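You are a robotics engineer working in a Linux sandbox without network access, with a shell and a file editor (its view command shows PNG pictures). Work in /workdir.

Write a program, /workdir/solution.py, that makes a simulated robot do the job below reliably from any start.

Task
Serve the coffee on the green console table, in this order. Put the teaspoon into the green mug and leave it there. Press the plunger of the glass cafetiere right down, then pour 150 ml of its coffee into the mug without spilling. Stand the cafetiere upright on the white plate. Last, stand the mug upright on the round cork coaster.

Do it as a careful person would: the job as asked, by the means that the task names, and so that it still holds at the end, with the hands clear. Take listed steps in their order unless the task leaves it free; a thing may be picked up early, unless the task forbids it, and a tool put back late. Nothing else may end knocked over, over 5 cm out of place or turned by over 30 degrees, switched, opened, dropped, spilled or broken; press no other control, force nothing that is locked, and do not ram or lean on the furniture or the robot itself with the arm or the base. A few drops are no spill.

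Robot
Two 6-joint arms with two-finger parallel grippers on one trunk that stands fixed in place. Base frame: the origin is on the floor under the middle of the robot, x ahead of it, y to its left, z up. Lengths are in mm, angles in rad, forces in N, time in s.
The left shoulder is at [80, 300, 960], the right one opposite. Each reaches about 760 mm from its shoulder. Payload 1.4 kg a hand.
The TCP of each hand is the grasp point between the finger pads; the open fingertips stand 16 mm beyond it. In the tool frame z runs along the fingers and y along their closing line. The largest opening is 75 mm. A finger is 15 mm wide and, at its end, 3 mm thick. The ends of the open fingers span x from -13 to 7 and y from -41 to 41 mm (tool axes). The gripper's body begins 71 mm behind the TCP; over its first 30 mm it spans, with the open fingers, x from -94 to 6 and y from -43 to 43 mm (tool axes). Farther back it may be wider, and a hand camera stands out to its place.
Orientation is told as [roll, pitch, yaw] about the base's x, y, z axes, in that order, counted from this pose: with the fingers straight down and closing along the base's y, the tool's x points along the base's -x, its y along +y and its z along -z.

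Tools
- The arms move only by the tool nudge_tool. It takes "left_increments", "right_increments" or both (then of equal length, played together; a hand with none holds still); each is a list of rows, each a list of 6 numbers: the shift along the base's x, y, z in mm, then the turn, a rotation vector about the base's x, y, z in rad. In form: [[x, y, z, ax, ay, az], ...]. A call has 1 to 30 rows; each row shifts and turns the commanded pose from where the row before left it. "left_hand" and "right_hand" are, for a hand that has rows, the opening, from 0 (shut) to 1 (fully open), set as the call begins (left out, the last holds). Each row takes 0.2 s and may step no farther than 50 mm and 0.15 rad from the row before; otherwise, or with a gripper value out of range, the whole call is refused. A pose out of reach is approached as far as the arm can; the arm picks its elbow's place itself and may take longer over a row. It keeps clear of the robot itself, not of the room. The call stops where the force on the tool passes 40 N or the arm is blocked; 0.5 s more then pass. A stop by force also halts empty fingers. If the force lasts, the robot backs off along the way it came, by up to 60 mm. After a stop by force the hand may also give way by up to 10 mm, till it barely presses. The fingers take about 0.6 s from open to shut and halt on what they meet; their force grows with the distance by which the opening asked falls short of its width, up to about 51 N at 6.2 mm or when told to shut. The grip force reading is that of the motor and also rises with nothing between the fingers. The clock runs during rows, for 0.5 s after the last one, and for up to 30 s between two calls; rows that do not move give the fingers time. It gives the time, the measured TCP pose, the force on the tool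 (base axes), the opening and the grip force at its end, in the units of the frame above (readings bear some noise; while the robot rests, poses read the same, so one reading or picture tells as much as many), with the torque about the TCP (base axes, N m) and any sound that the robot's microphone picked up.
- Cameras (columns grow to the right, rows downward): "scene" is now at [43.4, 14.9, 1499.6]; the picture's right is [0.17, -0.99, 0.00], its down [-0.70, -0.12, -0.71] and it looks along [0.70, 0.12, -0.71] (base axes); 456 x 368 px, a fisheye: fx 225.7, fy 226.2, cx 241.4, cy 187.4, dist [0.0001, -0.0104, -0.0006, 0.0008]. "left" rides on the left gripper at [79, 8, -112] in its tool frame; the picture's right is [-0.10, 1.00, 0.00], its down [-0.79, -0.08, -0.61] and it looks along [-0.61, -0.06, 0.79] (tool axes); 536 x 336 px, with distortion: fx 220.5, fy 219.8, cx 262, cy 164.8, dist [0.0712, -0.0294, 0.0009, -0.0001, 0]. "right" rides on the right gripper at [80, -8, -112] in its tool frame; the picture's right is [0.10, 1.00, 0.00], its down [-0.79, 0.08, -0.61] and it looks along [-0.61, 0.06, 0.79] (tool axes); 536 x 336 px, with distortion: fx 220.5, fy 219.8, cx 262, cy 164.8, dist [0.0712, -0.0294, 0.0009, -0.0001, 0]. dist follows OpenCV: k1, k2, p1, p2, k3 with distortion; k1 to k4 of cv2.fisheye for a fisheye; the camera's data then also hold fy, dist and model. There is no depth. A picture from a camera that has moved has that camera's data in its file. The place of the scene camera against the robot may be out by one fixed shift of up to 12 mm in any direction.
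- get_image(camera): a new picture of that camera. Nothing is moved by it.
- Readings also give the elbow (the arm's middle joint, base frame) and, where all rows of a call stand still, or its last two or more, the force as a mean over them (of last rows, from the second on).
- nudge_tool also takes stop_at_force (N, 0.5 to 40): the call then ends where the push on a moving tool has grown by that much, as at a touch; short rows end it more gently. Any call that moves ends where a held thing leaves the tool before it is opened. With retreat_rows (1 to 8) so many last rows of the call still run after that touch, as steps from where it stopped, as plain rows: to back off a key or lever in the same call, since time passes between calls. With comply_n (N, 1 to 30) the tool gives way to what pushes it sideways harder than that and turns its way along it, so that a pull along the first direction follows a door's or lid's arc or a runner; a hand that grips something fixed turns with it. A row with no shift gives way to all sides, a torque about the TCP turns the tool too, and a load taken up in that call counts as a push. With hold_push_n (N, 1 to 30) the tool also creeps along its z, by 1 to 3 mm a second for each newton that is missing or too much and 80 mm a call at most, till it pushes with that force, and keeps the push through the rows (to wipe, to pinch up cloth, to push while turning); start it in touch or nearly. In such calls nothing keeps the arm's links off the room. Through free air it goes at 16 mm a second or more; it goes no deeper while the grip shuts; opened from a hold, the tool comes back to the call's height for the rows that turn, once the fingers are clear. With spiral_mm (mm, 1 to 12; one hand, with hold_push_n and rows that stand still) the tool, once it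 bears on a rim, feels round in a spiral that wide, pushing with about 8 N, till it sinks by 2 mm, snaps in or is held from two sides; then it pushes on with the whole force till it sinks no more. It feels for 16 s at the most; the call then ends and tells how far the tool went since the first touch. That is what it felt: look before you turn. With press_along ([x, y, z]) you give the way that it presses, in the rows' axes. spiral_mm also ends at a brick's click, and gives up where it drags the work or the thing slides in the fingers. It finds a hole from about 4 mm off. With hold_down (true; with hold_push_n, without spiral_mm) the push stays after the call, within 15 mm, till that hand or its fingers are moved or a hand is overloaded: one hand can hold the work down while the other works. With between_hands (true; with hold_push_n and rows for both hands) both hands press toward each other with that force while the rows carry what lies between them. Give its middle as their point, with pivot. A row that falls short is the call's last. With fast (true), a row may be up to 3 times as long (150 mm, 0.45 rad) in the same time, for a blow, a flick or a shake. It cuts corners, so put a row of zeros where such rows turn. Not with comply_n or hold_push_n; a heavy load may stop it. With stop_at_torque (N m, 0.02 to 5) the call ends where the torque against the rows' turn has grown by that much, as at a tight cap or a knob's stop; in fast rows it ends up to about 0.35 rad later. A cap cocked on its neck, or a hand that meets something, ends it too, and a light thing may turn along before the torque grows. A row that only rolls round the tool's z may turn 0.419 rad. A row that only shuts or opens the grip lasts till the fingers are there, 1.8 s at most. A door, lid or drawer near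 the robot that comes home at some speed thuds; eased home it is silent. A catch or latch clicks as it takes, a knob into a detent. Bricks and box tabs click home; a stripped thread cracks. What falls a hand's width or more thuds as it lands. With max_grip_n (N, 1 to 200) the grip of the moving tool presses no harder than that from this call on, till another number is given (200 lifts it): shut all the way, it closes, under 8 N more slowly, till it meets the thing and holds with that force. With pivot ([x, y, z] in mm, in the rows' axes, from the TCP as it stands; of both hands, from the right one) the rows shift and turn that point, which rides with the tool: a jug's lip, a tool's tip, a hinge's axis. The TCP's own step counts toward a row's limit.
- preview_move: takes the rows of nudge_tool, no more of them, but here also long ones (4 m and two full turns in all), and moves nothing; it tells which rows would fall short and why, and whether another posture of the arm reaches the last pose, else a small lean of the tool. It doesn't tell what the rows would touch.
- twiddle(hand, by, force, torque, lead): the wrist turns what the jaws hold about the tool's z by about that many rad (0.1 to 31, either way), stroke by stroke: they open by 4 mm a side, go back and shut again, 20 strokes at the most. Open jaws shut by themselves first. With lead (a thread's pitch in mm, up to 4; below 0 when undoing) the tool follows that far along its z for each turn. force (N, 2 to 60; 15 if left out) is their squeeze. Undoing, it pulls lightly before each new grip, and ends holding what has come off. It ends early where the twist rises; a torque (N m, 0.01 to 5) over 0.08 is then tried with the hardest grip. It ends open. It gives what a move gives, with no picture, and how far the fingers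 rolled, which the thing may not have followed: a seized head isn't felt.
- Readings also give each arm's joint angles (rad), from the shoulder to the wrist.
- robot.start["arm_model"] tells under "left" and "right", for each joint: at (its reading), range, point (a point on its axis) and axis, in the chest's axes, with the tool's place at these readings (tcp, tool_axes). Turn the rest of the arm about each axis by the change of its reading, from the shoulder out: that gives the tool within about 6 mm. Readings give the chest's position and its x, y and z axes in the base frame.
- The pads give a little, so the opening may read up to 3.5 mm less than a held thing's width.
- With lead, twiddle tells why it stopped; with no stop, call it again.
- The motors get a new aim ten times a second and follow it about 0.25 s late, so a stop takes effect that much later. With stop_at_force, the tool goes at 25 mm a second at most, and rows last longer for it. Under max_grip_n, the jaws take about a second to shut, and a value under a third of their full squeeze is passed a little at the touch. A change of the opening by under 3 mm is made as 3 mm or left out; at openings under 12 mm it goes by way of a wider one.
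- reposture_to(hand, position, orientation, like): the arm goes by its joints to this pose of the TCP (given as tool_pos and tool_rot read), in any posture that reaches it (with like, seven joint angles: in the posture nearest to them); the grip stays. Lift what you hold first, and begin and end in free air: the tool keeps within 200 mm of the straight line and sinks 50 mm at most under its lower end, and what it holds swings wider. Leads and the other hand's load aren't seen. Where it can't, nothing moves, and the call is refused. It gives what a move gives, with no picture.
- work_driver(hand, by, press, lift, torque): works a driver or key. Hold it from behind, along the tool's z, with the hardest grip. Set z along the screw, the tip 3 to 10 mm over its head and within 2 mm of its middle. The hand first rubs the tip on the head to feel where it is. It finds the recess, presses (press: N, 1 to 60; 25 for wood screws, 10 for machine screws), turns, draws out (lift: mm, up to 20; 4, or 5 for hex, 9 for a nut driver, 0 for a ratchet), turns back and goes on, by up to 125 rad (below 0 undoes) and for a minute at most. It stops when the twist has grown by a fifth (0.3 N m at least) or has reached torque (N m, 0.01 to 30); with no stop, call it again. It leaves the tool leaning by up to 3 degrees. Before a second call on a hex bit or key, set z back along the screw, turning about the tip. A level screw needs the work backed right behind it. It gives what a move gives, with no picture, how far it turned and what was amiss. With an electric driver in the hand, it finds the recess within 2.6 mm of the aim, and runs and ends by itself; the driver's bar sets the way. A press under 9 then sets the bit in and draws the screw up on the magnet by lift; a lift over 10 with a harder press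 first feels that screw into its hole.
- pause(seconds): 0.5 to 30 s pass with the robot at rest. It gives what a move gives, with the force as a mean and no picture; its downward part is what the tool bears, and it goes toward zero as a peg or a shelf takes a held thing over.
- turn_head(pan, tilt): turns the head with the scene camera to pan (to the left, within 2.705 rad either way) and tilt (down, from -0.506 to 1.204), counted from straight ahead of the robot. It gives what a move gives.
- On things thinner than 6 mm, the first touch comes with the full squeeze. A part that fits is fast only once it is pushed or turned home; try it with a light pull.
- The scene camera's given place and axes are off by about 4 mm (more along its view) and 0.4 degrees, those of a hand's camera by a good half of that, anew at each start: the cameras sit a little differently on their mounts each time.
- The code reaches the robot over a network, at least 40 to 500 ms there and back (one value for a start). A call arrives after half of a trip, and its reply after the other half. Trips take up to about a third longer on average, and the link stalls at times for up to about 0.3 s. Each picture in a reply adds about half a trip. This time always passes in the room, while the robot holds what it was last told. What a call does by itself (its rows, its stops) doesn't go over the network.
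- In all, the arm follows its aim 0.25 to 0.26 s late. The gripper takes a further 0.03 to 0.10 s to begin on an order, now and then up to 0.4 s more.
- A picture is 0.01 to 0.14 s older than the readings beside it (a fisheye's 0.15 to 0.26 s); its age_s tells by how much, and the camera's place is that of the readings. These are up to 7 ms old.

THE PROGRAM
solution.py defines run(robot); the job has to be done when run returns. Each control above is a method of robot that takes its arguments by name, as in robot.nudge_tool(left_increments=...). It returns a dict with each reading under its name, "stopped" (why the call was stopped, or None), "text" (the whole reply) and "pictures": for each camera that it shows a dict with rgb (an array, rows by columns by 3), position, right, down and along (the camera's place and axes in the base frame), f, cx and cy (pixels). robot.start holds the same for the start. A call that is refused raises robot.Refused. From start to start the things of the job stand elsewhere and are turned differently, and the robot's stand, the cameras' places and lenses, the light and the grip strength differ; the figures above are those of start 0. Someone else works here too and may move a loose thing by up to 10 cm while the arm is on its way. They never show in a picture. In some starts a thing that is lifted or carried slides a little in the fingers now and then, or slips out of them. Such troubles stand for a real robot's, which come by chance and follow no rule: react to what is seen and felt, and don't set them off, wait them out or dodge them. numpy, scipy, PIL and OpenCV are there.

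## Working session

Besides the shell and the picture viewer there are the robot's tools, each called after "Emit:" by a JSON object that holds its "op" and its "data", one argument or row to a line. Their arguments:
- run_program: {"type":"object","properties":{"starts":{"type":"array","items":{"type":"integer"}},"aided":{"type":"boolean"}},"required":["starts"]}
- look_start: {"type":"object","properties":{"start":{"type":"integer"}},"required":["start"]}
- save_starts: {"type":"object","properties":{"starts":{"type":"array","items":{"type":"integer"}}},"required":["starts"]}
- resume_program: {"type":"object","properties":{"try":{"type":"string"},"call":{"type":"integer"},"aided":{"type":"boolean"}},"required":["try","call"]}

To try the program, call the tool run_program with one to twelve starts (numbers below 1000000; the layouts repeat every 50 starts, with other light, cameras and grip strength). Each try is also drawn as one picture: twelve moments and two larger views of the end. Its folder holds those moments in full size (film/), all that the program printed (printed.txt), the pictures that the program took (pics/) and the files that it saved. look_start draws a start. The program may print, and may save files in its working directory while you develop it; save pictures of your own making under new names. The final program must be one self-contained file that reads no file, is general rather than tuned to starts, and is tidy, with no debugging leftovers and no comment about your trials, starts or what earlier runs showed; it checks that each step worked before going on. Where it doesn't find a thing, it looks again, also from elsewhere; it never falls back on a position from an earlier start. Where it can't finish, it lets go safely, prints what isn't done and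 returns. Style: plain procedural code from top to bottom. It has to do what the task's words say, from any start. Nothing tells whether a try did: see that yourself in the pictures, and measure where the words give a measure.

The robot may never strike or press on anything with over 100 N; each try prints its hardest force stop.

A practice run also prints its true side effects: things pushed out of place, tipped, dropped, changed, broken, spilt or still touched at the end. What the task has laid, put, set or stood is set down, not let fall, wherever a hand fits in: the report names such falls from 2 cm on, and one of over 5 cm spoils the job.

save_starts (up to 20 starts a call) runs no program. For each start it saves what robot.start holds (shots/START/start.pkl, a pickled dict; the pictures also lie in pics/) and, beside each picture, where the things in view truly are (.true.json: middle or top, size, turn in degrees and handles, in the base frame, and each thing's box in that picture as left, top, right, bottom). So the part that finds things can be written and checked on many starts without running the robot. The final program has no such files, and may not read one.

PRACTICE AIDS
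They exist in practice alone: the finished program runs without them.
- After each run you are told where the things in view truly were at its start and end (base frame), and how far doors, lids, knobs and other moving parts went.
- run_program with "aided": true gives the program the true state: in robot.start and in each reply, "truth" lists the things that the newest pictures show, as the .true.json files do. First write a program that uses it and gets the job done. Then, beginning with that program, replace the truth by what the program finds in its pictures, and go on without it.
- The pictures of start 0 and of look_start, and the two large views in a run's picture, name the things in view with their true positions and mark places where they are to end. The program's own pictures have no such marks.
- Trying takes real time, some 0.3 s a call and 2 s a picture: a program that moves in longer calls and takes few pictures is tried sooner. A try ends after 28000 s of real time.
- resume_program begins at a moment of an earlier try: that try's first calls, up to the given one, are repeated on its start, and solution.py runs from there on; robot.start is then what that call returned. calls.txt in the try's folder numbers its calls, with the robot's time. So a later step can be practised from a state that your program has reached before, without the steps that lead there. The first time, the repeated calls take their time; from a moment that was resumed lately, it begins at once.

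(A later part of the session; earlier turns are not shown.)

```bash
cd /workdir && cat src/p4.py
```

```text
# ---------------------------------------------------------------- looking

CAMERAS = ("scene", "left", "right")
MATS = {"plate": "pot", "coaster": "mug"}       # and what is to stand on them
MAT_TOP, MAT_REACH = 6.0, {"plate": 160.0, "coaster": 60.0}


def take(s, camera):
    return make_view(s, camera, s.robot.get_image(camera=camera)["pictures"][camera])


def floor_at(s, spot):
    """The height of what a thing would stand on at a spot."""
    return TABLE + MAT_TOP * any(length(spot[:2] - place(s, mat)[:2]) < 38 for mat in s.known.intersection(MATS))


def frame_at(s, spot, lift=0.0):
    return np.r_[spot[:2], floor_at(s, spot) + lift], spin(UP * spot[2])


def level_stances(s, name):
    """(middle, reach, height, slant) of where and how a thing may stand: on the table, or on its plate or coaster."""
    return [((540, 0), (220, 540), TABLE, LEVEL)] + [(place(s, mat), (40, 40), TABLE + MAT_TOP, LEVEL)
                                                     for mat in MATS if MATS[mat] == name and ("scene", mat) in s.seen]


def leaning_stances(s):
    """The same for the cafetiere, should it have slid onto the plate's rim."""
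    return [(place(s, "plate") + out * way, (45, 45), TABLE + height, spin(lean * DEG * np.cross(UP, way)))
            for out, height, lean in ((65, 13, -8), (120, 4, 5), (120, 11, 12)) for way in toward(np.arange(8) * np.pi / 4)]


def best_stance(s, views, name, stances):
    """(evidence, spot, height, slant) of the stance in which a thing shows best."""
    finds = []
    for middle, reach, s.base[name], s.slant[name] in stances:
        spot = search(s, views, name, middle, reach)
        finds.append((scores(s, views, name, outline(s, name), spot[None])[0], spot, s.base[name], s.slant[name]))
    return max(finds, key=lambda find: find[0])


def locate(s, views, name):
    """Search the whole table for a thing. A plate or coaster that shows nowhere clearly may be covered where it just was."""
    s.known.discard(name)
    covered = name in MATS and ("scene", name) in s.seen and length((place(s, MATS[name]) - place(s, name))[:2]) < MAT_REACH[name]
    find = best_stance(s, views, name, level_stances(s, name))
    if name == "pot" and s.poured and find[0] < 30:
        leaning = best_stance(s, views, name, leaning_stances(s))
        find = leaning if leaning[0] > 1.2 * find[0] else find
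    evidence, spot, s.base[name], s.slant[name] = find
    if support(s, views, name, spot) > ENOUGH_SUPPORT[name] and evidence > ENOUGH_EVIDENCE[name]:
        if name in BODY and s.slant[name] is LEVEL:
            s.base[name] = floor_at(s, spot)
        s.x[SLOT[name]] = spot
        forget(s, name)
    elif not covered:
        return
    s.known.add(name)


def has_gone(s, views, name, share):
    """Whether these views show a thing's place, but only this share of the contrast that it had there before."""
    found = np.hstack([contrasts(s, view, name, outline(s, name), s.x[None, SLOT[name]]) for view in views])[0]
    before = np.hstack([s.seen[view.name, name] for view in views])
    shown = np.isfinite(found + before)
    enough = before[shown].sum() > max(3.0, 0.3 * np.nansum(s.seen["scene", name]))
    return enough and found[shown].sum() < share * before[shown].sum()


def find_clutter(s, view):
    """The x of the table's front edge, and tall cylinders for whatever else stands where its bare wood ends at the back."""
    camera, xs, ys = camera_pose(view, s.x), np.arange(280, 921, 5.0), np.arange(-680, 680, 5.0)
    points = np.stack(np.broadcast_arrays(xs, ys[:, None], TABLE), -1)
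    wood = sample(view, WOOD, project(view, camera, points))
    table, other = wood > 0.5, wood < 0.5
    for x, y, radius, top, _ in (part for name in s.known for part in cylinders(name, s.x[SLOT[name]], s.knob)):
        local, eye = points - [x, y, 0], camera[0] - [x, y, 0]
        table |= length(local[..., :2]) < radius + 10
        other &= ~table & ~behind_cylinder(local, eye, radius + 10, top + 10)
    front, (right, left) = np.argmax(table.mean(0) > 0.4), np.flatnonzero(table.sum(1) > 30)[[0, -1]]
    other = grey_opening(other, (7, 7))
    other[:, :front + 8] = other[:right + 4] = other[left - 3:] = False
    foot = np.where(other.any(1), xs[np.argmax(other, 1)], xs[-1])
    foot = grey_opening(foot, 101).reshape(-1, 8).min(1)        # it goes on where the things hide it
    if len(s.clutter):
        foot = np.minimum(foot, s.clutter[:, 0] - 35)
    return xs[front], np.array([(x + 35, y, 35, TABLE + 240, 0) for x, y in zip(foot, ys[4::8])])


def at_rest(s, hand):
    return length(true_pose(s, hand)[0] - rest_pose(hand)[0]) < 40


def rest(s, hand):
    if not at_rest(s, hand):
        travel(s, hand, rest_pose(hand), gap=0)


def survey(s):
    """With both hands out of the way, find the things that have been handled, have gone or are not known yet."""
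    wanted = [name for name in THINGS if name != "spoon" or s.lean is None]
    for pan in (0.0, 0.25, -0.25):
        for hand in SIDE:
            if pan > 0:
                travel(s, hand, peering_pose(hand))
            else:
                rest(s, hand)
        if pan != s.pan:
            s.reading, s.pan = s.robot.turn_head(pan=pan, tilt=0.8), pan
        s.views = views = [take(s, camera) for camera in CAMERAS]
        s.known -= {name for name in s.known if name in s.handled or (pan == 0 and has_gone(s, views, name, 0.7))}
        s.handled, lost = set(), [name for name in wanted if name not in s.known]
        for name in lost:
            if name in ("mug", "plate", "coaster"):     # plain to see, so they can first set the cameras right
                locate(s, views[:1], name)
        cov = s.cov
        for view in views:
            refine(s, view, sorted(s.known))
        s.cov = cov                                     # the same pictures are used again, and count once
        for name in lost:
            if name in ("mug", "pot", "spoon") or name not in s.known:
                locate(s, views, name)
        for view in views + s.first_views:
            refine(s, view, sorted(s.known))
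        s.first_views = []
        for view, name in product(views, s.known):
            s.seen[view.name, name] = contrasts(s, view, name, outline(s, name), s.x[None, SLOT[name]])[0]
        if s.known.issuperset(wanted):
            s.front, s.clutter = find_clutter(s, views[0])
            break
    for hand in SIDE:
        rest(s, hand)
    return s.known.issuperset(THINGS[:4])


def undisturbed(s):
    """Whether the cameras that have not moved since the survey still show the things where they were."""
    views = [take(s, camera) for camera in CAMERAS if camera == "scene" or at_rest(s, camera)]
    for name in sorted(s.known):
        found_again = length(place(s, name) - s.missed.get(name, 0)) < 10       # so it was only hidden, as it may be now
        if has_gone(s, views, name, 0.4) and not found_again:
            s.missed[name] = place(s, name)
            return False
    return True


def has_moved(s, name):
    """Whether a thing clearly shows better somewhere near its place than there; if so, that becomes its place."""
    views, old = [take(s, camera) for camera in CAMERAS], s.x[SLOT[name]].copy()
    new = search(s, views, name, old, (115, 115))
    before, now = scores(s, views, name, outline(s, name), np.array([old, new]))
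    if length((new - old)[:2]) < 15 or now < before + 3 or support(s, views, name, new) < ENOUGH_SUPPORT[name]:
        return False
    s.x[SLOT[name]] = new
    forget(s, name)
    return True


def measure(s, view, name):
    """Set the estimate by a close picture of a thing. False if that does not show it where it was."""
    before = s.x, s.cov
    for joints, strictness in ((0.4 * DEG, 1.0), (1.8 * DEG, 1.4)):
        doubt(s, view.name, [joints] * 6)
        doubt(s, name, [2.5, 2.5, 3 * DEG])
        refine(s, view, sorted(s.known))
        if support(s, [view], name, s.x[SLOT[name]]) > strictness * ENOUGH_SUPPORT[name]:
            return True
        s.x, s.cov = before
    s.handled.add(name)
    return False


def bare_table(s, middle, radius):
    """Whether the last survey showed bare wood round a place, as far as the things let it be seen."""
    camera = camera_pose(s.views[0], s.x)
    points = np.r_[middle[:2], TABLE] + np.vstack([r * radius * toward(np.arange(12) * np.pi / 6) for r in (0.5, 1.0)])
    wood = sample(s.views[0], WOOD, project(s.views[0], camera, points))
    return np.mean(np.nan_to_num(wood) + hidden_by_others(s, None, points, camera[0]) > 0.5) > 0.85


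def ease(hand, poses, solids, gap, room=15.0, load=(0.0, UP), other=None):
    """1 if the arm takes all these poses with joint range and room to spare, falling to 0 where either runs out."""
    joints = [joints_for(hand, pose) for pose in poses]
    spare = min(joint_margin(q) for q in joints) / 0.2
    if spare > 0 and load[0]:
        spare = min(spare, 0.5 + min(joint_margin(q + sag(hand, q, *load)) for q in joints) / 0.1)
    if spare <= 0:
        return spare
    other = RESTING_ARM[other_hand(hand)] if other is None else other
    return min(1.0, spare, min(clearance(hand, q, solids, other, gap) for q in joints) / room)


def close_in(s, hand, name, grip, standoffs, gap):
    """Come up to a grip (in the thing's frame), measuring the thing from each standoff (a shift of that grip)."""
    for i, shift in enumerate(standoffs):
        pose = compose(thing_pose(s, name), shifted(grip, shift))
        stopped = slide(s, hand, pose, 15) if i else travel(s, hand, pose, gap)
        if stopped or not undisturbed(s) or not measure(s, take(s, hand), name):
            return False
    return True


def let_go(s, hand, gap, retreat):
    """Open the fingers and draw the hand back by a shift in the tool's axes."""
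    arm = s.arm[hand]
    s.handled |= {s.held} - {None}
    s.held, arm.balls = None, NO_BALLS
    follow(s, hand, [arm.goal if pose_error(s, hand) < 25 else true_pose(s, hand)], [0.0])
    set_fingers(s, hand, gap)
    slide(s, hand, shifted(arm.goal, arm.goal[1] @ retreat), 15)


# ---------------------------------------------------------------- looking into the mug

MUG_FLOOR, MUG_BORE = 8.0, 38.8


def peeping_pose(s, best_sight, other=None):
    """A pose in which the left hand, rolled on its side, has its camera look into the mug along about this bearing."""
    mug, solids, view, best = place(s, "mug"), obstacles(s), s.views[1], (-np.inf, None)
    rim = mug + circle(50, 100, GREEN, 12)[:, :3]
    for sight, out, pitch, rise in product(np.arange(-70, 21, 10) * DEG, (125, 145, 170), np.arange(18, 43, 6) * DEG, (1.6, 1.3)):
        axes = aim(sight - 31 * DEG, pitch, -np.pi / 2)
        pose = mug - out * toward(sight) + (65 + rise * out) * UP - axes @ s.mount["left"][0], axes
        merit = 2 * min(pitch, 0.6) + rise - abs(sight - best_sight) - out / 100
        if merit + 3 > best[0] and np.isfinite(sample(view, LIGHT, project(view, compose(pose, view.mount), rim))).all():
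            spare = ease("left", [pose], solids, 0, 30, other=other)
            if spare > 0.2 and merit + 3 * spare > best[0]:
                best = (merit + 3 * spare, pose)
    return best[1]


def mug_in_view(s, view):
    """The mug's origin as its rim shows in a close picture; None if that does not show."""
    shift, strength = find_part(s, view, "mug", rim_outline(48), thing_pose(s, "mug"), 4.0)
    return place(s, "mug") + shift if strength > 0.27 else None


def light_in_mug(s, view, mug, points):
    """The brightness at points in or over the mug (from its origin); NaN where its wall hides them."""
    camera = camera_pose(view, s.x)
    eye = camera[0] - mug
    at_rim = points + (eye - points) * np.maximum(100 - points[..., 2:], 0) / (eye[2] - points[..., 2:])
    shows = (points[..., 2] > 100) | (length(at_rim[..., :2]) < 38)
    return np.where(shows, sample(view, LIGHT, project(view, camera, mug + points)), np.nan)


def spoon_lean(s, view, mug):
    """The bearing at which the spoon's stem covers the green rim; None if no pale streak crosses the mug's opening."""
    camera, leans = camera_pose(view, s.x), np.arange(-180, 180, 3) * DEG

    def on_rings(shade, radii, shift=0.0):
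        return sample(view, shade, project(view, camera, mug + 100 * UP + radii[:, None, None] * toward(leans) + shift))

    radii, steps = np.arange(2, 34, 1.5), 3 * toward(np.arange(4) * np.pi / 4)[:, None, None]
    streak = np.nan_to_num(2 * on_rings(LIGHT, radii) - on_rings(LIGHT, radii, steps) - on_rings(LIGHT, radii, -steps)).max(0)
    if np.sort(streak.ravel())[-30:].mean() < 0.42:
        return None
    green, by_rim = on_rings(GREEN, np.arange(40.0, 43.0)).mean(0), np.minimum(streak[-3:].mean(0), 0.4)
    by_rim = np.max([np.roll(by_rim, k) * (1 - abs(k) / 12) for k in range(-7, 8)], 0)
    return leans[np.argmax(np.nan_to_num(np.nanmedian(green) - green) * by_rim)]


def coffee_in_mug(s, view, mug):
    """The ml in the mug, by the height at which its far inner wall turns from dark to pale."""
    heights = np.arange(MUG_FLOOR - 4, 85, 0.5)
    spokes = toward(bearing(mug - camera_pose(view, s.x)[0]) + np.linspace(-45, 45, 31) * DEG)
    light = np.ma.masked_invalid(light_in_mug(s, view, mug, MUG_BORE * spokes + heights[:, None, None] * UP))
    rises, shade = light[12:] - light[:-12], np.ma.median(light, 1).filled(0)
    rise = np.ma.median(rises, 1).filled(0) * (rises.count(1) > 10)
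    darkness = shade[-1] - shade[:-12]
    peak = np.argmax(rise * (darkness > 0.6))
    if rise[peak] * darkness[peak] < 0.19:
        return 0.0
    near = np.maximum(rise - 0.7 * rise[peak], 0) * (np.abs(np.arange(len(rise)) - peak) < 10)
    return np.pi * MUG_BORE ** 2 * (near @ heights[6:-6] / near.sum() - MUG_FLOOR) / 1000


def peep(s, sight, other=None):
    """Look into the mug and note how full it is and how the spoon leans. Whether the mug shows."""
    pose = peeping_pose(s, sight, other)
    if pose is None or travel(s, "left", pose, 0):
        return False
    view = take(s, "left")
    mug = mug_in_view(s, view) if measure(s, view, "mug") else None
    if mug is None:
        return False
    lean, s.poured = spoon_lean(s, view, mug), coffee_in_mug(s, view, mug)
    if lean is not None:
        s.lean = lean - yaw(s, "mug")
    return True


# ---------------------------------------------------------------- the spoon

SPOON_GAP, DIP_DEPTH = 26.0, 112.0
SPOON_TIP = np.array([22.0, 0.0, 9.0])


def spoon_grip(flip, slant, cant, at_end):
    """A pinch on the stem, or on its very end; unflipped, the bowl is on the side of the hand's camera."""
    axes = spin(EX * cant) @ spin(EY * slant) @ spin(EX * np.pi) @ spin(UP * np.pi * flip)
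    along = -101 if at_end else min(-86 + (abs(cant) + 0.4 * abs(slant)) / DEG, -64)        # the stem arches up to the bowl
    pinch = along * EX + 5 * abs(np.sin(slant)) * UP
    return pinch - axes @ [1, 0, 16], axes


def spoon_standoff(grip):
    return 30 * grip[1][:, 0] - 35 * grip[1][:, 2] + 15 * UP


def pinch_ease(hand, frame, grip, solids):
    poses = [compose(frame, shifted(grip, shift)) for shift in (0 * UP, 25 * UP, spoon_standoff(grip))]
    return ease(hand, poses, solids, SPOON_GAP)


def spoon_grips(slants, cants, at_end=False):
    """(cost, hand, grip) for pinches with these slants and cants in degrees; the plain one is the safest."""
    return [((slant / 40) ** 2 + (cant / 16) ** 2, hand, spoon_grip(flip, slant * DEG, cant * DEG, at_end))
            for hand, flip, slant, cant in product(SIDE, (0, 1), slants, cants)]


def spoon_picks(s):
    """The (cost, hand, grip) that can take the spoon, the handiest first."""
    solids, frame, found = obstacles(s, ["spoon"]), thing_pose(s, "spoon"), []
    for cost, hand, grip in spoon_grips(range(-40, 41, 10), range(-18, 19, 6)):
        spare = pinch_ease(hand, frame, grip, solids)
        if spare > 0.15:
            found.append((cost + 1 - spare, hand, grip))
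    return by_cost(found)


def spoon_dip(s, hand, grip):
    """(cost, pose): the tool pose that stands the spoon in the mug, leaning away from the robot or to its left."""
    mug, balls, best = place(s, "mug"), hand_balls(SPOON_GAP), (np.inf, None)
    solids, rim = obstacles(s, ["mug", "spoon"]), np.array(cylinders("mug", s.x[SLOT["mug"]]))
    for lean, tilt, twirl in product(range(-60, 121, 15), (18, 11), range(0, 360, 15)):
        axes = spin(UP * lean * DEG) @ spin(EY * (90 + tilt) * DEG) @ spin(EX * twirl * DEG)
        tcp, tool = compose((mug - 10 * toward(lean * DEG) + 12 * UP - axes @ SPOON_TIP, axes), grip)
        cost = ((lean - 15) / 70) ** 2 + (18 - tilt) / 14
        if cost > best[0] or joint_margin(joints_for(hand, (tcp, tool))) < 0:
            continue
        lift = max(0, 3 - room_around(np.c_[tcp + balls[:, :3] @ tool.T, balls[:, 3]], rim))
        pose, cost = (tcp + lift * UP, tool), cost + (lift / 8) ** 2
        if lift < 14 and cost < best[0]:
            spare = ease(hand, [pose, shifted(pose, DIP_DEPTH * UP)], solids, SPOON_GAP)
            if spare > 0.15 and cost + 2 * (1 - spare) < best[0]:
                best = (cost + 2 * (1 - spare), pose)
    return best


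def best_pick(s, picks):
    """(cost, hand, grip) of the pick after which the spoon goes into the mug most easily."""
    best = (np.inf, None, None)
    for cost, hand, grip in picks:
        if cost < best[0]:
            best = by_cost([best, (cost + spoon_dip(s, hand, grip)[0], hand, grip)])[0]
    return best


def best_relay(s, picks):
    """(cost, hand, grip, frame): by which of these picks and where to lay the spoon, so that it is easy to take for the mug."""
    solids, now, spots = obstacles(s, ["spoon"]), s.x[SLOT["spoon"]], []
    dips = by_cost((cost + spoon_dip(s, hand, grip)[0], hand, grip) for cost, hand, grip in spoon_grips((-20, 0, 20), [0]))
    for x, y, angle in product(range(390, 661, 30), range(-300, 401, 35), np.arange(-180, 180, 20) * DEG):
        frame = (np.array([x, y, TABLE]), spin(UP * angle))
        along, outlook = frame[0] + np.outer([10, -30, -70, -110], frame[1][:, 0]), 9.0      # where no grip will do
        if room_around(np.c_[along, [30] * 4], solids) > 0:
            for cost, hand, grip in dips:
                spare = pinch_ease(hand, frame, grip, solids) if cost < outlook else 0
                outlook = min(outlook, cost + 2 * (1 - spare)) if spare > 0.3 else outlook
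            spots.append((length(frame[0][:2] - now[:2]) / 300 + abs(wrap(angle - now[2])) / 5 + outlook, frame, along))
    best = (np.inf, None, None, None)
    for cost, frame, along in by_cost(spots):
        if picks and cost + picks[0][0] < best[0] and all(bare_table(s, point - 20 * EX, 40) for point in along):
            for own, hand, grip in picks[:60]:
                if cost + own < best[0] and pinch_ease(hand, frame, grip, solids) > 0.3:
                    best = (cost + own, hand, grip, frame)
    return best


def holds_spoon(s, hand):
    if finger_gap(s, hand) > 0.5:
        return True
    let_go(s, hand, SPOON_GAP, -40 * UP)
    return False


def pinch_spoon(s, hand, grip):
    """Pinch the stem with the fingertips on the table. Whether they have it."""
    if not close_in(s, hand, "spoon", grip, [spoon_standoff(grip)], SPOON_GAP):
        return False
    pose = compose(thing_pose(s, "spoon"), grip)
    slide(s, hand, shifted(pose, 16 * UP), 15)
    settle(s, hand)
    slide(s, hand, shifted(pose, -10 * UP), 5)
    set_fingers(s, hand, 0)
    s.known.discard("spoon")
    along = np.outer([-110, -50, -25, 0], EX) + 7 * UP
    s.held, s.arm[hand].balls = "spoon", np.c_[(along - grip[0]) @ grip[1], [8, 10, 10, 22]]
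    return holds_spoon(s, hand)


def pick_spoon(s, hand, grip):
    """Pinch the stem and lift it a little. Whether the hand has it."""
    if not pinch_spoon(s, hand, grip):
        return False
    slide(s, hand, shifted(compose(thing_pose(s, "spoon"), grip), 25 * UP), 10)
    return holds_spoon(s, hand)


def draw_spoon(s):
    """Draw a spoon that lies too far off nearer along the table, by the end of its stem. False if no hand can."""
    solids, frame, plans = obstacles(s, ["spoon"]), thing_pose(s, "spoon"), []
    shifts = [-far * frame[1][:, 0] for far in range(0, 141, 20)]
    shifts = list(takewhile(lambda shift: shift[0] <= 0 and bare_table(s, frame[0] + shift - 150 * frame[1][:, 0], 20), shifts))
    for cost, hand, grip in spoon_grips(range(-50, 51, 10), range(-12, 13, 6), True):
        eases = list(takewhile(lambda spare: spare > 0.15, (pinch_ease(hand, shifted(frame, shift), grip, solids) for shift in shifts)))
        if len(eases) > 1:
            plans.append((cost + 1 - min(eases) - 0.2 * len(eases), (hand, grip, shifts[len(eases) - 1])))
    if not plans:
        return False
    hand, grip, shift = cheapest(plans)[1]
    if pinch_spoon(s, hand, grip):
        pose = compose(thing_pose(s, "spoon"), grip)
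        follow(s, hand, [shifted(pose, -2 * UP)] + line(pose, shifted(pose, shift), 10))
        let_go(s, hand, SPOON_GAP, -50 * UP)
    return True


def lay_spoon(s, hand, grip, frame):
    """Lay the spoon that the hand holds down in a frame or, if the way there is barred, back where it lay."""
    for pose in (compose(frame, grip), compose(thing_pose(s, "spoon"), grip)):
        stopped = travel(s, hand, shifted(pose, 30 * UP))
        if not holds_spoon(s, hand):
            return
        if not stopped:
            slide(s, hand, shifted(pose, -3 * UP), 8)
            break
    let_go(s, hand, SPOON_GAP, -50 * UP)


def dip_spoon(s, hand, grip):
    """Stand the spoon that the hand holds in the mug; if the hand cannot get there, lay the spoon down again."""
    for _ in range(3):
        pose = spoon_dip(s, hand, grip)[1]
        if pose is None:
            break
        stopped = travel(s, hand, shifted(pose, DIP_DEPTH * UP))
        if not holds_spoon(s, hand):
            return
        if not (has_moved(s, "mug") or stopped):
            slide(s, hand, pose, 12)
            settle(s, hand, 4)
            let_go(s, hand, SPOON_GAP, 15 * pose[1][2] - 70 * UP)
            return
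    lay_spoon(s, hand, grip, best_relay(s, [(0.0, hand, grip)])[3] or thing_pose(s, "spoon"))


def spoon_into_mug(s):
    """One attempt at standing the spoon in the mug, or at laying it or moving the mug so that the next attempt can."""
    if "spoon" in s.known:
        picks = spoon_picks(s)
        if not (picks and picks[0][0] < 1.2 + s.detours) and draw_spoon(s):
            return False
        cost, hand, grip = best_pick(s, picks)
        relay = best_relay(s, picks) if cost > 3.5 else (np.inf,)
        if relay[0] + 1.0 + s.detours < min(cost, 10.0):
            if pick_spoon(s, *relay[1:3]):
                s.detours += 1
                lay_spoon(s, *relay[1:])
            return False
        if cost > 5.0 + 3 * s.detours:
            s.detours, stem = s.detours + 1, place(s, "spoon") - 70 * toward(yaw(s, "spoon"))
            move_mug(s, best_mug_move(s, [(stem[0] - back, stem[1], 70, TABLE + 100, 0) for back in (0, 70)]))
            return False
        if not pick_spoon(s, hand, grip):
            return False
        dip_spoon(s, hand, grip)
        rest(s, "right")
    return any(peep(s, sight) and s.lean is not None for sight in (-20 * DEG, -60 * DEG))
```

```bash
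cd /workdir && cat src/p5.py
```

```text
# ---------------------------------------------------------------- the plunger

KNOB_GAP = 52.0
KNOB_RETREAT = np.array([0.0, 0.0, -70.0])
POT_GAP = 41.0
POT_GRIP = (np.array([95.0, 11.0, 72.0]), aim(90 * DEG, 18 * DEG))      # from the side, one finger inside the handle
STEEP_POT_GRIP = (np.array([95.0, 3.0, 72.0]), aim(90 * DEG, 27 * DEG))     # keeps the hand's camera above the plate
POT_STANDOFFS = [np.array([0.0, -95.0, 20.0]), np.array([0.0, -45.0, 4.0])]
POT_CENTRE = np.array([3.0, 0.0, 75.0])
POT_LOAD = (8.7, (POT_CENTRE - POT_GRIP[0]) @ POT_GRIP[1])


def knob_pose(s, height, heading, pitch):
    """The tool on the knob. Fingers that point upward to reach it come level as it sinks toward the lid."""
    return place(s, "pot") + (height + 2) * UP, aim(heading, max(pitch, (2 - 0.2 * (height - KNOB_DOWN)) * DEG))


def knob_ease(s, hand, heading, pitch, pot_yaw):
    """How easily the hand comes up to the knob this way and takes it down, with the cafetiere turned so."""
    middle = place(s, "pot")[:2]
    solids = np.vstack([obstacles(s, ["pot"]), cylinders("pot", np.r_[middle, pot_yaw])[3:], [*middle, 50, TABLE + 182, 0]])
    poses = [knob_pose(s, height, heading, pitch) for height in np.unique(np.linspace(s.knob, KNOB_DOWN, 3))]
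    return ease(hand, poses + [shifted(poses[0], poses[0][1] @ KNOB_RETREAT)], solids, KNOB_GAP)


def knob_ways(s):
    """For each hand and pitch, a run of headings from which it might take the knob."""
    for hand, pitch in product(SIDE, np.array([16, 8, 24, 0, -10, -22]) * DEG):
        if pitch >= 0 or s.knob > KNOB_DOWN:
            yield hand, pitch, bearing(place(s, "pot") - shoulder(hand)) + np.arange(-70, 71, 10) * DEG


def knob_height(s, views):
    heights = np.arange(KNOB_DOWN - 4, KNOB_UP + 5, 2.0)
    return heights[np.argmax([scores(s, views, "pot", knob_outline(h), s.x[None, SLOT["pot"]])[0] for h in heights])]


def take_knob(s, hand, height, heading, pitch):
    grip = compose(inverse(thing_pose(s, "pot")), knob_pose(s, height, heading, pitch))
    if not close_in(s, hand, "pot", grip, [grip[1] @ KNOB_RETREAT], KNOB_GAP):
        return False
    slide(s, hand, knob_pose(s, height, heading, pitch), 15)
    settle(s, hand)
    if 17 < set_fingers(s, hand, 0) < 30:
        return True
    s.handled.add("pot")
    let_go(s, hand, KNOB_GAP, KNOB_RETREAT)
    return False


def push_home(s, hand, heading, pitch):
    """Take the knob down, pushing harder step by step till it sinks no more. Gives how far it went."""
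    arm, top = s.arm[hand], true_pose(s, hand)[0][2]
    poses = [knob_pose(s, height, heading, pitch) for height in np.linspace(s.knob, KNOB_DOWN, 21)[1:]]
    arm.centre, bottom = np.zeros(3), poses[-1]
    follow(s, hand, poses, -np.minimum(np.arange(len(poses)) + 1.0, 3.0))
    for push in np.arange(5.0, 24.0, 2.0):
        height = true_pose(s, hand)[0][2]
        stopped = follow(s, hand, [bottom] * 5, [0.5 - push] + [-push] * 4)
        now = true_pose(s, hand)[0][2]
        if (stopped or height - now < 1.5) and now < bottom[0][2] + 10:
            break
    sunk = top - true_pose(s, hand)[0][2]
    follow(s, hand, [bottom] * 2, [arm.weight / 2, 0.0])
    return sunk


def press_plunger(s):
    """One attempt at pressing the plunger right down."""
    plans = [(knob_ease(s, hand, heading, pitch, yaw(s, "pot")) - 0.2 * abs(heading - headings.mean()), hand, heading, pitch)
             for hand, pitch, headings in knob_ways(s) for heading in headings]
    _, hand, heading, pitch = max(plans, key=lambda plan: plan[0])
    if not take_knob(s, hand, s.knob, heading, pitch):
        return False
    sunk = push_home(s, hand, heading, pitch)
    felt_home = s.knob - sunk < KNOB_DOWN + 6 or sunk < 5
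    s.knob = max(KNOB_DOWN, s.knob - sunk)
    let_go(s, hand, KNOB_GAP, KNOB_RETREAT)
    s.knob = knob_height(s, [take(s, hand)])
    if s.knob < KNOB_DOWN + (15 if felt_home else 4):       # half hidden by the lid, it seems higher than it is
        s.knob = KNOB_DOWN
    s.handled.add("pot")
    return s.knob == KNOB_DOWN


def pot_grip(s):
    by_plate = length((place(s, "pot") - place(s, "plate"))[:2]) < 260
    return STEEP_POT_GRIP if by_plate and s.poured > ENOUGH_ML else POT_GRIP


def pot_grip_ease(s, pot_yaw, spots=None):
    """How easily the right hand could take the cafetiere by its handle and lift it, were it turned so."""
    frame, solids = (place(s, "pot"), spin(UP * pot_yaw)), obstacles(s, ["pot"], spots)
    poses = [compose(frame, shifted(pot_grip(s), shift)) for shift in POT_STANDOFFS + [0 * UP]]
    return min(ease("right", poses, solids, POT_GAP, 10), ease("right", [shifted(poses[-1], 25 * UP)], solids, 12, 10, POT_LOAD))


def best_twist(s, spots=None):
    """(cost, angle): by how much the cafetiere should be turned on the spot so that its handle can be taken."""
    now, middle, solids, best = yaw(s, "pot"), place(s, "pot"), obstacles(s, ["pot"], spots), (np.inf, 0.0)
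    spare = pot_grip_ease(s, now, spots)
    if spare > 0.5 and abs(wrap(now + 90 * DEG)) < 60 * DEG:
        return 1 - spare, 0.0

    def handle_room(angle):
        handle = np.array(cylinders("pot", np.r_[middle[:2], angle])[3:])
        return room_around(np.c_[handle[:, :2], handle[:, 4] + handle[:, 2] + middle[2] - TABLE, handle[:, 2]], solids)

    for goal, sense in product(np.arange(-140, -39, 10) * DEG, (1, -1)):
        angle, spare = sense * ((sense * (goal - now)) % (2 * np.pi)), pot_grip_ease(s, goal, spots)
        cost = 0.5 + abs(angle) / 4 + 2 * (1 - spare) + (goal + 95 * DEG) ** 2
        if spare > 0.1 and cost < best[0]:
            rooms = [handle_room(a) for a in now + np.linspace(0, angle, 2 + int(abs(angle) / 0.15))]
            if min(rooms) > min(6, rooms[0] - 2):
                best = (cost, angle)
    return best


def twist_pot(s, angle):
    """Turn the cafetiere on the spot by its pressed knob, in one stroke toward this angle."""
    best = (-np.inf, None)
    for hand, pitch, headings in knob_ways(s):
        headings = headings[::int(np.sign(angle))]
        for i, first in enumerate(headings[:-1]):
            spare = 1.0
            for heading in headings[i:i + 9]:
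                stroke = np.clip(heading - first, -abs(angle), abs(angle))
                spare = min(spare, knob_ease(s, hand, first + stroke, pitch, yaw(s, "pot") + stroke))
                if spare < 0.3:
                    break
                merit = abs(stroke) + 0.4 * spare - 0.1 * abs(first + stroke / 2 - headings.mean())
                if merit > best[0] and stroke:
                    best = (merit, (hand, pitch, first, stroke))
                if abs(stroke) >= abs(angle):
                    break
    if best[1] is None:
        return
    hand, pitch, first, stroke = best[1]
    if take_knob(s, hand, KNOB_DOWN - 5, first, pitch):
        slide(s, hand, knob_pose(s, KNOB_DOWN - 6, first + stroke, pitch), turn=0.07)
        s.x[SLOT["pot"]][2] += stroke
        let_go(s, hand, KNOB_GAP, KNOB_RETREAT)
        s.handled.add("pot")


# ---------------------------------------------------------------- carrying

MUG_GAP = 36.0
MUG_RETREAT = np.array([-15.0, 0.0, -65.0])
LETTING_GO = {"mug": (MUG_GAP, MUG_RETREAT), "pot": (POT_GAP, POT_STANDOFFS[0] @ POT_GRIP[1])}
HELD_GAP = {"mug": (2.0, 12.0), "pot": (7.0, 17.0)}
DROOP = {"mug": 0.5, "pot": 0.045}      # how far a thing tips in the fingers, in rad per N m
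LIFT = {"mug": 20.0, "pot": 26.0, "coaster": 22.0, "plate": 42.0}       # to carry a thing, or to bring it over one


def hold(s, hand, name, grip, weight, centre):
    """Note that a hand has gripped a thing, whose weight (at a centre in its frame) will tip it a little in the fingers."""
    arm, torque = s.arm[hand], weight * np.cross(UP, centre - grip[0]) / 1000
    s.held, s.slant[name], arm.home, arm.planned = name, LEVEL, s.x[SLOT[name]].copy(), grip
    arm.load, arm.centre = weight, (centre - grip[0]) @ grip[1]
    arm.grip, arm.squeeze = (grip[0], spin(-DROOP[name] * torque) @ grip[1]), s.reading[hand + "_gripper_force"]


def still_holds(s, hand):
    return HELD_GAP[s.held][0] < finger_gap(s, hand) < HELD_GAP[s.held][1]


def holds_tight(s, hand):
    return still_holds(s, hand) and s.reading[hand + "_gripper_force"] > 0.7 * s.arm[hand].squeeze


def held_frame(s, hand):
    return compose(true_pose(s, hand), inverse(s.arm[hand].grip))


def spot_of(frame):
    return np.r_[frame[0][:2], bearing(frame[1][:, 1]) - np.pi / 2]


def mug_slid(s, hand):
    """See by the hand's camera how the mug hangs in the fingers, and allow for that at its foot. Gives how far it slid."""
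    arm, view, tcp = s.arm[hand], take(s, hand), true_pose(s, hand)[0]
    arm.grip = arm.planned[0], arm.grip[1]
    camera, (origin, axes) = camera_pose(view, s.x), held_frame(s, hand)

    def layout(step):
        turn = spin(6 * DEG * step[3:])
        return camera, [(tcp + 4.0 * step[:3] + turn @ (origin - tcp), turn @ axes)]

    step = fit(s, view, {"mug": mug_outline()}, layout, 6)[0]
    shift = np.clip((origin - layout(step)[1][0][0]) @ axes, -25, 25)
    arm.grip = shifted(arm.grip, shift)
    return shift[2]


def pot_unmoved(s, hand):
    """Whether the hand's camera shows the cafetiere's upper half as it did at the last look."""
    arm = s.arm[hand]
    before, arm.view = arm.view, take(s, hand)
    corners = project(before, compose(arm.planned, before.mount), np.array([(30, -40, 85), (-25, -40, 165)]))
    (left, top), (right, bottom) = np.sort(corners, 0).astype(int)
    old, new = (np.gradient(cv2.GaussianBlur(view.shades[LIGHT], (0, 0), 1.5), axis=0)[top:bottom, left:right]
                for view in (before, arm.view))
    old, new = (np.clip(np.nan_to_num(edges), -0.06, 0.06) for edges in (old[14:-14, 14:-14], new))
    same_background = length(camera_pose(before, s.x)[0] - camera_pose(arm.view, s.x)[0]) < 50
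    return cv2.matchTemplate(new, old, cv2.TM_CCORR_NORMED).max() > (0.5 if same_background else 0.35)


def sits_firmly(s, hand):
    """Whether the held thing is still where it was gripped. A picture that tells otherwise time after time is not believed."""
    unmoved = mug_slid(s, hand) < 8 and finger_gap(s, hand) > 4 if s.held == "mug" else pot_unmoved(s, hand)
    s.regrips = 0 if unmoved else s.regrips + 1
    s.arm[hand].slid = 0 < s.regrips < 6
    return not s.arm[hand].slid


def haul(s, hand, frames):
    """Lead the held thing through frames, taking up its weight first. False if the arm did not follow or the grip gives."""
    if not still_holds(s, hand):
        return False
    arm, weights = s.arm[hand], None
    poses = [compose(frame, arm.grip) for frame in frames]
    if not arm.weight:
        poses = [between_poses(arm.goal, poses[0], share) for share in (0.1, 0.25, 0.45, 0.7)] + poses
        weights = arm.load * np.minimum(np.arange(1, len(poses) + 1) / 4, 1)
    stopped = follow(s, hand, poses, weights)
    s.x[SLOT[s.held]], s.base[s.held] = spot_of(held_frame(s, hand)), held_frame(s, hand)[0][2]
    arm.slid = bool(stopped) or pose_error(s, hand) > 45 or not holds_tight(s, hand)
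    return not arm.slid


def low_way(s, hand, end, lift):
    """The frames of the roomiest way to take the held thing to a spot, just above the table; None if none is clear."""
    solids, other, best = obstacles(s, [s.held]), balls_now(s, other_hand(hand)), (-22.0, None)
    start = s.x[SLOT[s.held]]
    end = np.r_[end[:2], start[2] + wrap(end[2] - start[2])]
    aside = np.cross(UP, unit((end - start) * [1, 1, 0]))
    for offset, share in product((0, 40, -40, 80, -80, 120, -120, 170, -170), (0.5, 0.2, 0.8)):
        via = start + [share, share, 1] * (end - start) + offset * aside
        if offset and not bare_table(s, via, 35):
            continue
        spots = resample(np.array([start, via, end]) * [1, 1, 150], 15) / [1, 1, 150]
        frames = [(np.r_[spot[:2], TABLE + lift], spin(UP * spot[2])) for spot in spots]
        rooms = np.array([min(room_beside(s.held, spot, lift - 10, solids),
                              room_around(other - [0, 0, lift, 0], np.array(cylinders(s.held, spot, s.knob))),
                              25 * ease(hand, [compose(frame, s.arm[hand].grip)], solids, 12, 25, other=other))
                          for spot, frame in zip(spots, frames)])
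        room = np.min(rooms - np.minimum(20, np.minimum(rooms[0], rooms[-1])))
        if room > best[0]:
            best = (room, frames)
        if room > -2:
            break
    return best[1]


def legs_of(s, hand, way):
    """The way cut where the grip is to be checked: before passing over anything and, with the cafetiere, often after."""
    arm, solids = s.arm[hand], obstacles(s, [s.held])
    clear = len(list(takewhile(lambda frame: room_beside(s.held, spot_of(frame), 0, solids) > 8, way)))
    if clear == len(way):
        return [way]
    bearable = [i for i, frame in enumerate(way[:-1]) if give(hand, compose(frame, arm.grip), (arm.load, arm.centre)) < 75]
    halts = [max([0] + [i for i in bearable if i < clear])]
    for i in bearable:
        if s.held == "pot" and i > halts[-1] and length(way[i][0] - way[halts[-1]][0]) > 30:
            halts.append(i)
    return [way[first + 1:last + 1] for first, last in zip([-1] + halts, halts + [len(way)])]


def carry(s, hand, end, lift):
    """Take the held thing to just above a spot, checking the grip on the way. Whether it got there."""
    way = end is not None and low_way(s, hand, end, lift)
    if not way:
        return False
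    legs = legs_of(s, hand, way)
    for i, leg in enumerate(legs):
        checked = s.held == "pot" or i + 1 < len(legs)
        if not haul(s, hand, leg) or checked and not sits_firmly(s, hand):
            return False
    settle(s, hand, 3)
    s.arm[hand].slid = not holds_tight(s, hand)
    return not s.arm[hand].slid


def set_down(s, hand, spot):
    """Lower the held thing onto the spot below it and let that take its weight over."""
    if s.held == "mug":
        mug_slid(s, hand)
    arm, frame = s.arm[hand], frame_at(s, spot)
    low, standing = compose(frame, arm.grip), compose(frame, (arm.grip[0], arm.planned[1]))
    above = shifted(low, max(8.0, arm.goal[0][2] - low[0][2] - 10) * UP)
    down, shares = line(arm.goal, above, 7) + line(above, low, 7), np.array([0.2, 0.4, 0.6, 0.8, 1.0, 1.0])
    poses = down + [between_poses(low, standing, share) for share in shares]
    follow(s, hand, poses, [arm.weight] * len(down) + list(arm.weight * (1 - shares)))
    s.x[SLOT[s.held]], s.base[s.held], arm.weight = spot, frame[0][2], 0.0


def release(s, hand):
    """Let go of the held thing. If it is still in the air, stand it down first: here, or else where it came from."""
    arm, name = s.arm[hand], s.held
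    if arm.weight and still_holds(s, hand):
        here, drawn_back = s.x[SLOT[name]].copy(), shifted(arm.goal, 0.6 * arm.goal[1] @ LETTING_GO[name][1])
        sunk = name == "pot" and arm.slid       # till its foot touched something; it is not to be dragged over the plate
        arm.grip = shifted(arm.grip, sunk * np.clip(0.6 * (s.base[name] - TABLE), 0, 25) * UP)
        solids = obstacles(s, [name, "plate"] if sunk else [name])
        room = room_beside(name, here, 20 * (floor_at(s, here) > TABLE), solids)
        if room < 0 or joint_margin(joints_for(hand, drawn_back)) < 0:
            haul(s, hand, low_way(s, hand, arm.home, LIFT["plate"]) or [frame_at(s, here, LIFT[name])])
        if still_holds(s, hand):
            set_down(s, hand, s.x[SLOT[name]].copy())
    let_go(s, hand, *LETTING_GO[name])


def stand_on(s, hand, name, plan):
    """Take the held thing to the plate or the coaster and stand it there, at the spot that a plan gives."""
    for _ in range(2):
        spot = plan()
        if not carry(s, hand, spot, LIFT[name]):
            break
        if not has_moved(s, name):
            set_down(s, hand, spot)
            break
    release(s, hand)


# ---------------------------------------------------------------- moving the mug

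def sticking_out(s):
    """The bearings of the mug's handle and of the spoon's stem, in the mug's frame."""
    return np.array([0.0, s.lean or 0.0])


def mug_grips(s):
    """(cost, grip) for the pinches on the mug's rim with which the left hand can take it."""
    frame, solids, found = thing_pose(s, "mug"), obstacles(s, ["mug"]), []
    natural = bearing(frame[0] - shoulder("left")) - yaw(s, "mug")
    for offset, side, pitch in product(np.arange(-60, 61, 15) * DEG, (1, -1), np.array([48, 35, 60, 24]) * DEG):
        where = natural + offset + side * np.pi / 2
        grip = 40.5 * toward(where) + 92 * UP, aim(natural + offset, pitch)
        behind = wrap(sticking_out(s) - where) * side       # the fingers come in from this side
        crowded = np.max(ramp(np.abs(behind - 10 * DEG), 75 * DEG, 45 * DEG))
        poses = [compose(frame, shifted(grip, shift)) for shift in (0 * UP, grip[1] @ MUG_RETREAT)]
        spare = ease("left", poses, solids, MUG_GAP)
        if spare > 0.15 and crowded < 1:
            found.append((2 * crowded + 1 - spare + (offset / 2) ** 2 + abs(pitch - 48 * DEG), grip))
    return by_cost(found)


def mug_move_ease(s, grip, spot):
    """How easily the left hand could stand the mug at a spot with this grip."""
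    frame, solids = frame_at(s, spot), obstacles(s, ["mug", "coaster"])
    poses = [compose(frame, shifted(grip, shift)) for shift in (0 * UP, grip[1] @ MUG_RETREAT)]
    return min(ease("left", poses, solids, MUG_GAP), room_beside("mug", spot, 0, solids) / 15)


def lift_mug(s, grip):
    """Take the mug by its rim and lift it a little. Whether the left hand has it."""
    if not close_in(s, "left", "mug", grip, [grip[1] @ MUG_RETREAT + 15 * UP], MUG_GAP):
        return False
    origin, axes = frame = thing_pose(s, "mug")
    slide(s, "left", compose(frame, shifted(grip, -25 * grip[1][:, 2])), 15)
    settle(s, "left", 3.5)
    slide(s, "left", compose(frame, grip), 9)
    settle(s, "left", 4, 1)
    set_fingers(s, "left", 0)
    hold(s, "left", "mug", grip, 3.4 + 0.0098 * s.poured, np.array([3.0, 0.0, 45.0]))
    if haul(s, "left", [(np.r_[origin[:2], TABLE + LIFT["mug"]], axes)]):
        settle(s, "left", 5, 1)
        return True
    release(s, "left")
    return False


def best_mug_move(s, keep_off=()):
    """(cost, grip, spot) for standing the mug where it can be filled and lets the cafetiere be taken."""
    now, grips, solids, spots = s.x[SLOT["mug"]], mug_grips(s)[:16], np.vstack([obstacles(s, ["mug"]), *keep_off]), []
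    for x, y in product(range(400, 626, 25), range(-88, 361, 28)):
        if bare_table(s, np.array([x, y]), 62):
            for turn in np.arange(-90, 91, 30) * DEG:
                spot = np.array([x, y, now[2] + turn])
                room = room_beside("mug", spot, 0, solids)
                if room > 15 and length(spot - now) > 20:
                    spots.append((min(best_pour(s, spot)[0], 9.0) + length(spot[:2] - now[:2]) / 200 + 0.2 * abs(turn)
                                  + ramp(room, 45, 15), spot))
    best = (np.inf, None, None)
    for cost, spot in by_cost(spots)[:120]:
        if cost < best[0] - 0.5:
            cost_of_move, grip = cheapest((own + 4 * (1 - mug_move_ease(s, grip, spot)), grip) for own, grip in grips)
            if cost_of_move < 4 and cost + cost_of_move < best[0]:
                total = cost + cost_of_move + best_twist(s, {"mug": spot})[0]
                best = (total, grip, spot) if total < best[0] else best
    return best


def move_mug(s, move):
    _, grip, spot = move
    if grip and lift_mug(s, grip):
        if carry(s, "left", spot, LIFT["mug"]):
            set_down(s, "left", spot)
        release(s, "left")


def coaster_spot(s, grip):
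    """(cost, spot) for standing the mug on the coaster with this grip."""
    spots = {turn: np.r_[place(s, "coaster")[:2], yaw(s, "mug") + turn] for turn in np.arange(-90, 91, 15) * DEG}
    eases = {turn: mug_move_ease(s, grip, spot) for turn, spot in spots.items()}
    return cheapest((4 * (1 - eases[turn]) + 0.1 * abs(turn), spots[turn]) for turn in spots if eases[turn] > -0.2)


def mug_onto_coaster(s):
    """One attempt at standing the mug on the coaster, unless it stands there."""
    if length(place(s, "coaster")[:2] - place(s, "mug")[:2]) < 14:
        return True
    grip = cheapest((cost + coaster_spot(s, grip)[0], grip) for cost, grip in mug_grips(s))[1]
    if grip is None:
        move_mug(s, best_mug_move(s))
    elif lift_mug(s, grip):
        stand_on(s, "left", "coaster", lambda: coaster_spot(s, grip)[1])
    return False
```

```bash
cd /workdir && ls src; cat src/x2.py; cat src/x0.py; cat src/dev.py; cat sm.sh; cat build.sh
```

```text
collect.py
dev.py
p1.py
p2.py
p3.py
p4.py
p5.py
p6.py
p9.py
x0.py
x1.py
x2.py
x3.py
x4.py
x5.py

TRACE = ''
def dev_run(robot):
    import glob
    best = None
    for f in glob.glob('/workdir/runs/02[34]_start[25]/snap_*.pkl'):
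        d = pickle.load(open(f, 'rb'))
        e = abs(d['reading']['time'] - robot.start['time']) + length(np.array(d['reading']['left_tool_pos']) - robot.start['left_tool_pos'])
        if best is None or e < best[0]: best = (e, f)
    s = restore(robot, best[1].split('runs/')[1]); s.last_view = {}; s.reading = robot.start
    print(best)
    s.known.discard('pot'); s.seen = {}; s.handled = set(s.known); survey(s)
    p = peeping_pose(s)
    for d in ([0, 0, 0],):
        travel(s, 'left', shifted(p, np.array(d, float)), 0)
        v = take(s, 'left'); ok = measure(s, v, 'mug'); print(ok, 'level %.1f' % coffee_level(s, v), 'ml %.0f' % coffee_in_mug(s))
    rest(s, 'left')
    grip = mug_grips(s)[0][1]
    close_in(s, "left", "mug", grip, [grip[1] @ MUG_RETREAT + 15 * UP], MUG_GAP)
    slide(s, "left", compose(thing_pose(s, "mug"), grip), 9)
    set_fingers(s, "left", 0)
    poses, weights, held = lifting(s, "left", "mug", grip, mug_load(s, grip), 120)
    follow(s, 'left', poses, weights)
    g = s.arm['left'].goal
    goal = np.array([470., 300, 1150]), aim(0, 20 * DEG)
    slide(s, 'left', goal)
    side = np.sign(grip[0] @ grip[1][:, 1])
    slide(s, 'left', (goal[0], aim(0, -10 * DEG, -side * 112 * DEG)))
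    take(s, 'left'); take(s, 'scene')
    robot.pause(seconds=15)
    take(s, 'left')

TRACE = 'sits_firmly mug_slid'
def dev_run(robot): _run(robot)


# ================================================================ DEV ONLY
import pickle, time, traceback
np.set_printoptions(precision=1, suppress=True, linewidth=200)
_LOG = open('log.txt', 'w')
_S = [None]
_N = [0]; _moves = []
def log(*a):
    s = _S[0]
    print('%6.1f' % (s.reading['time'] if s else 0), *a, file=_LOG, flush=True)
def _fmt(v):
    if isinstance(v, (bool, np.bool_, str, type(None))): return str(v)
    if isinstance(v, (float, np.floating)): return '%.2f' % v
    if isinstance(v, np.ndarray) and v.size <= 6: return str(v.round(2))
    if isinstance(v, tuple) and len(v) == 2 and isinstance(v[1], np.ndarray) and v[1].shape == (3, 3):
        z, x = v[1][:, 2], v[1][:, 0]
        h, p = np.arctan2(z[1], z[0]), -np.arcsin(z[2]); m = aim(h, p).T @ v[1]
        return '<%s h%.0f p%.0f r%.0f>' % (v[0].round(0), h / DEG, p / DEG, np.arctan2(m[1, 0], m[0, 0]) / DEG)
    if isinstance(v, tuple) and len(v) <= 4: return '(' + ','.join(_fmt(k) for k in v) + ')'
    if isinstance(v, int): return str(v)
    return '_'
_depth = [0]
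def _trace(name):
    if name not in globals(): return
    f = globals()[name]
    def g(s, *a, **k):
        _S[0] = s
        log('  ' * _depth[0] + name, *map(_fmt, a), *('%s=%s' % (i, _fmt(j)) for i, j in k.items()))
        _depth[0] += 1
        try: r = f(s, *a, **k)
        finally: _depth[0] -= 1
        if r is not None: log('  ' * _depth[0] + '->', name, _fmt(r))
        return r
    globals()[name] = g
_follow, _refine, _take, _support = follow, refine, take, support
def follow(s, hand, poses, weights=None, **o):
    _S[0] = s
    r = _follow(s, hand, poses, weights, **o)
    t = true_pose(s, hand); R = s.reading; A = s.arm[hand]; q = joints_for(hand, poses[-1])
    _moves.append((hand, len(poses), q, true_joints(s, hand), A.way.copy(), A.trim.copy(), sag(hand, q, A.weight, A.centre), A.weight, s.held, R[hand + '_finger_gap'], R['time']))
    log('  ' * _depth[0] + '.', hand[0], len(poses), _fmt(poses[-1]), 'err', t[0] - poses[-1][0], turn_between(poses[-1][1], t[1]) / DEG,
        'lag %.0f' % length(read_pose(R, hand)[0] - s.arm[hand].command[0]), 'F', R[hand + '_force'], 'gap', R[hand + '_finger_gap'], R[hand + '_gripper_force'],
        'w%.1f' % s.arm[hand].weight, r or '', R.get('sound') or '')
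    return r
_views = []
def take(s, camera):
    v = _take(s, camera); _N[0] += 1; v.n = _N[0]
    _views.append((camera, v.picture, {k: u for k, u in s.reading.items() if k != 'pictures'}, s.x.copy(), s.cov.copy(), set(s.known), s.knob, dict(s.base), dict(held=s.held, slant=dict(s.slant), clutter=s.clutter, lean=s.lean, arm={h: SimpleNamespace(**{k: u for k, u in vars(s.arm[h]).items() if k != 'view'}) for h in SIDE}, goals={h: s.arm[h].goal for h in SIDE})))
    log('  ' * _depth[0] + 'pic', len(_views) - 1, camera)
    return v
def refine(s, view, names):
    x0 = s.x.copy(); _refine(s, view, names); d = s.x - x0
    log('  ' * _depth[0] + 'refine', view.name, ' '.join('%s %s/%.2f' % (n[:3], (d[SLOT[n]] / [1, 1, DEG]), _support(s, [view], n, s.x[SLOT[n]])) for n in names),
        s.x[SLOT[view.name]] / DEG if view.name != 'scene' else '')
def where(s):
    log('AT', ' '.join('%s %s' % (n, s.x[SLOT[n]] / [1, 1, DEG]) for n in sorted(s.known)), 'knob', s.knob, 'lean', s.lean and round(s.lean / DEG), 'ml %.0f' % s.poured)
def snap(s, tag):
    where(s)
    d = {k: v for k, v in vars(s).items() if k != 'robot'}
    pickle.dump(d, open('snap_%s.pkl' % tag, 'wb')); log('SNAP', tag, 'calls', s.robot.n)
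class _Count:
    def __init__(self, r): self.r, self.n, self.start, self.Refused = r, 0, r.start, r.Refused
    def __getattr__(self, k):
        def f(**a):
            self.n += 1; return getattr(self.r, k)(**a)
        return f
def restore(robot, path):
    s = SimpleNamespace(robot=robot, **pickle.load(open('/workdir/runs/' + path, 'rb'))); _S[0] = s; return s
for _n in '''undisturbed measure close_in travel set_fingers pinch_spoon draw_spoon lay_spoon dip_spoon spoon_into_mug locate let_go press_plunger take_knob push_home knob_height twist_pot move_mug set_down mug_onto_coaster place_mug has_moved lift_mug peep pour_on take_pot fill_mug stand_on release pour_coffee pot_onto_plate'''.split() + TRACE.split(): _trace(_n)
_survey, _K = survey, [0]
def survey(s):
    r = _survey(s); _K[0] += 1; snap(s, str(_K[0])); return r
_ml, _part, _lean = coffee_in_mug, find_part, spoon_lean
def coffee_in_mug(s, v, m):
    r = _ml(s, v, m); log('  ' * _depth[0] + 'ML %.0f' % r, 'tilt %.1f' % (np.arccos(held_frame(s, 'right')[1][2, 2]) / DEG) if s.held else ''); return r
def find_part(s, v, n, *a):
    r = _part(s, v, n, *a); log('  ' * _depth[0] + 'part', n, r[0], '%.2f' % r[1]); return r
def spoon_lean(s, v, m):
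    r = _lean(s, v, m); log('  ' * _depth[0] + 'LEAN', r and round(r / DEG)); return r
_run = run
def run(robot):
    robot = _Count(robot)
    try: dev_run(robot)
    except Exception:
        log(traceback.format_exc()); print(traceback.format_exc()[-400:])
    finally:
        if _S[0]: where(_S[0]); pickle.dump((_views, _S[0].mount), open('views.pkl', 'wb')); pickle.dump(_moves, open('moves.pkl', 'wb'))
_mt = cv2.matchTemplate
def _match(a, b, m):
    r = _mt(a, b, m); log('  ' * _depth[0] + 'LIKE %.2f' % r.max(), np.array(np.unravel_index(np.argmax(r), r.shape)) - 14); return r
cv2.matchTemplate = _match
#!/bin/bash
# one-line summary of a run's events
for r in "$@"; do echo -n "${r#runs/}: "; grep -v "refine\|pic " $r/log.txt | awk '
/-> (undisturbed|measure|close_in|sits_firmly|lift_mug|take_pot|pinch_spoon|take_knob|peep|twist_pot) False/{printf "!%s@%d ", $3, $1}
/-> has_moved True/{printf "MOVED@%d ", $1}
/stopped|blocked/{ if ($2==".") printf "STOP(%s)@%d ", ($0 ~ /left the tool/ ? "left" : ($0 ~ /blocked/ ? "blocked" : "force")), $1}
/LIKE/{printf "L%s ", $3}
/-> mug_slid/{printf "m%d ", $4}
$2=="move_mug"{printf "mv "} $2=="twist_pot"{printf "tw "} $2=="lay_spoon"{printf "lay "} $2=="dip_spoon"{printf "dip "} $2=="draw_spoon"{printf "draw "} $2=="fill_mug"{printf "FILL "} $2=="push_home"{printf "push "}
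/LEAN None/{printf "nolean "}
/thud|crack/{printf "thud@%d ", $1}
/ AT /{ml=$NF} END{print "ml" ml, "t" $1}'; done
#!/bin/bash
# build.sh            -> final ; build.sh exp.py -> dev build with exp.py (defines TRACE, dev_run)
cd /workdir
if [ -z "$1" ]; then cat src/p[1-9].py > solution.py; else cat src/p[1-9].py "$1" src/dev.py > solution.py; fi
python -m py_compile solution.py && wc -l solution.py
```

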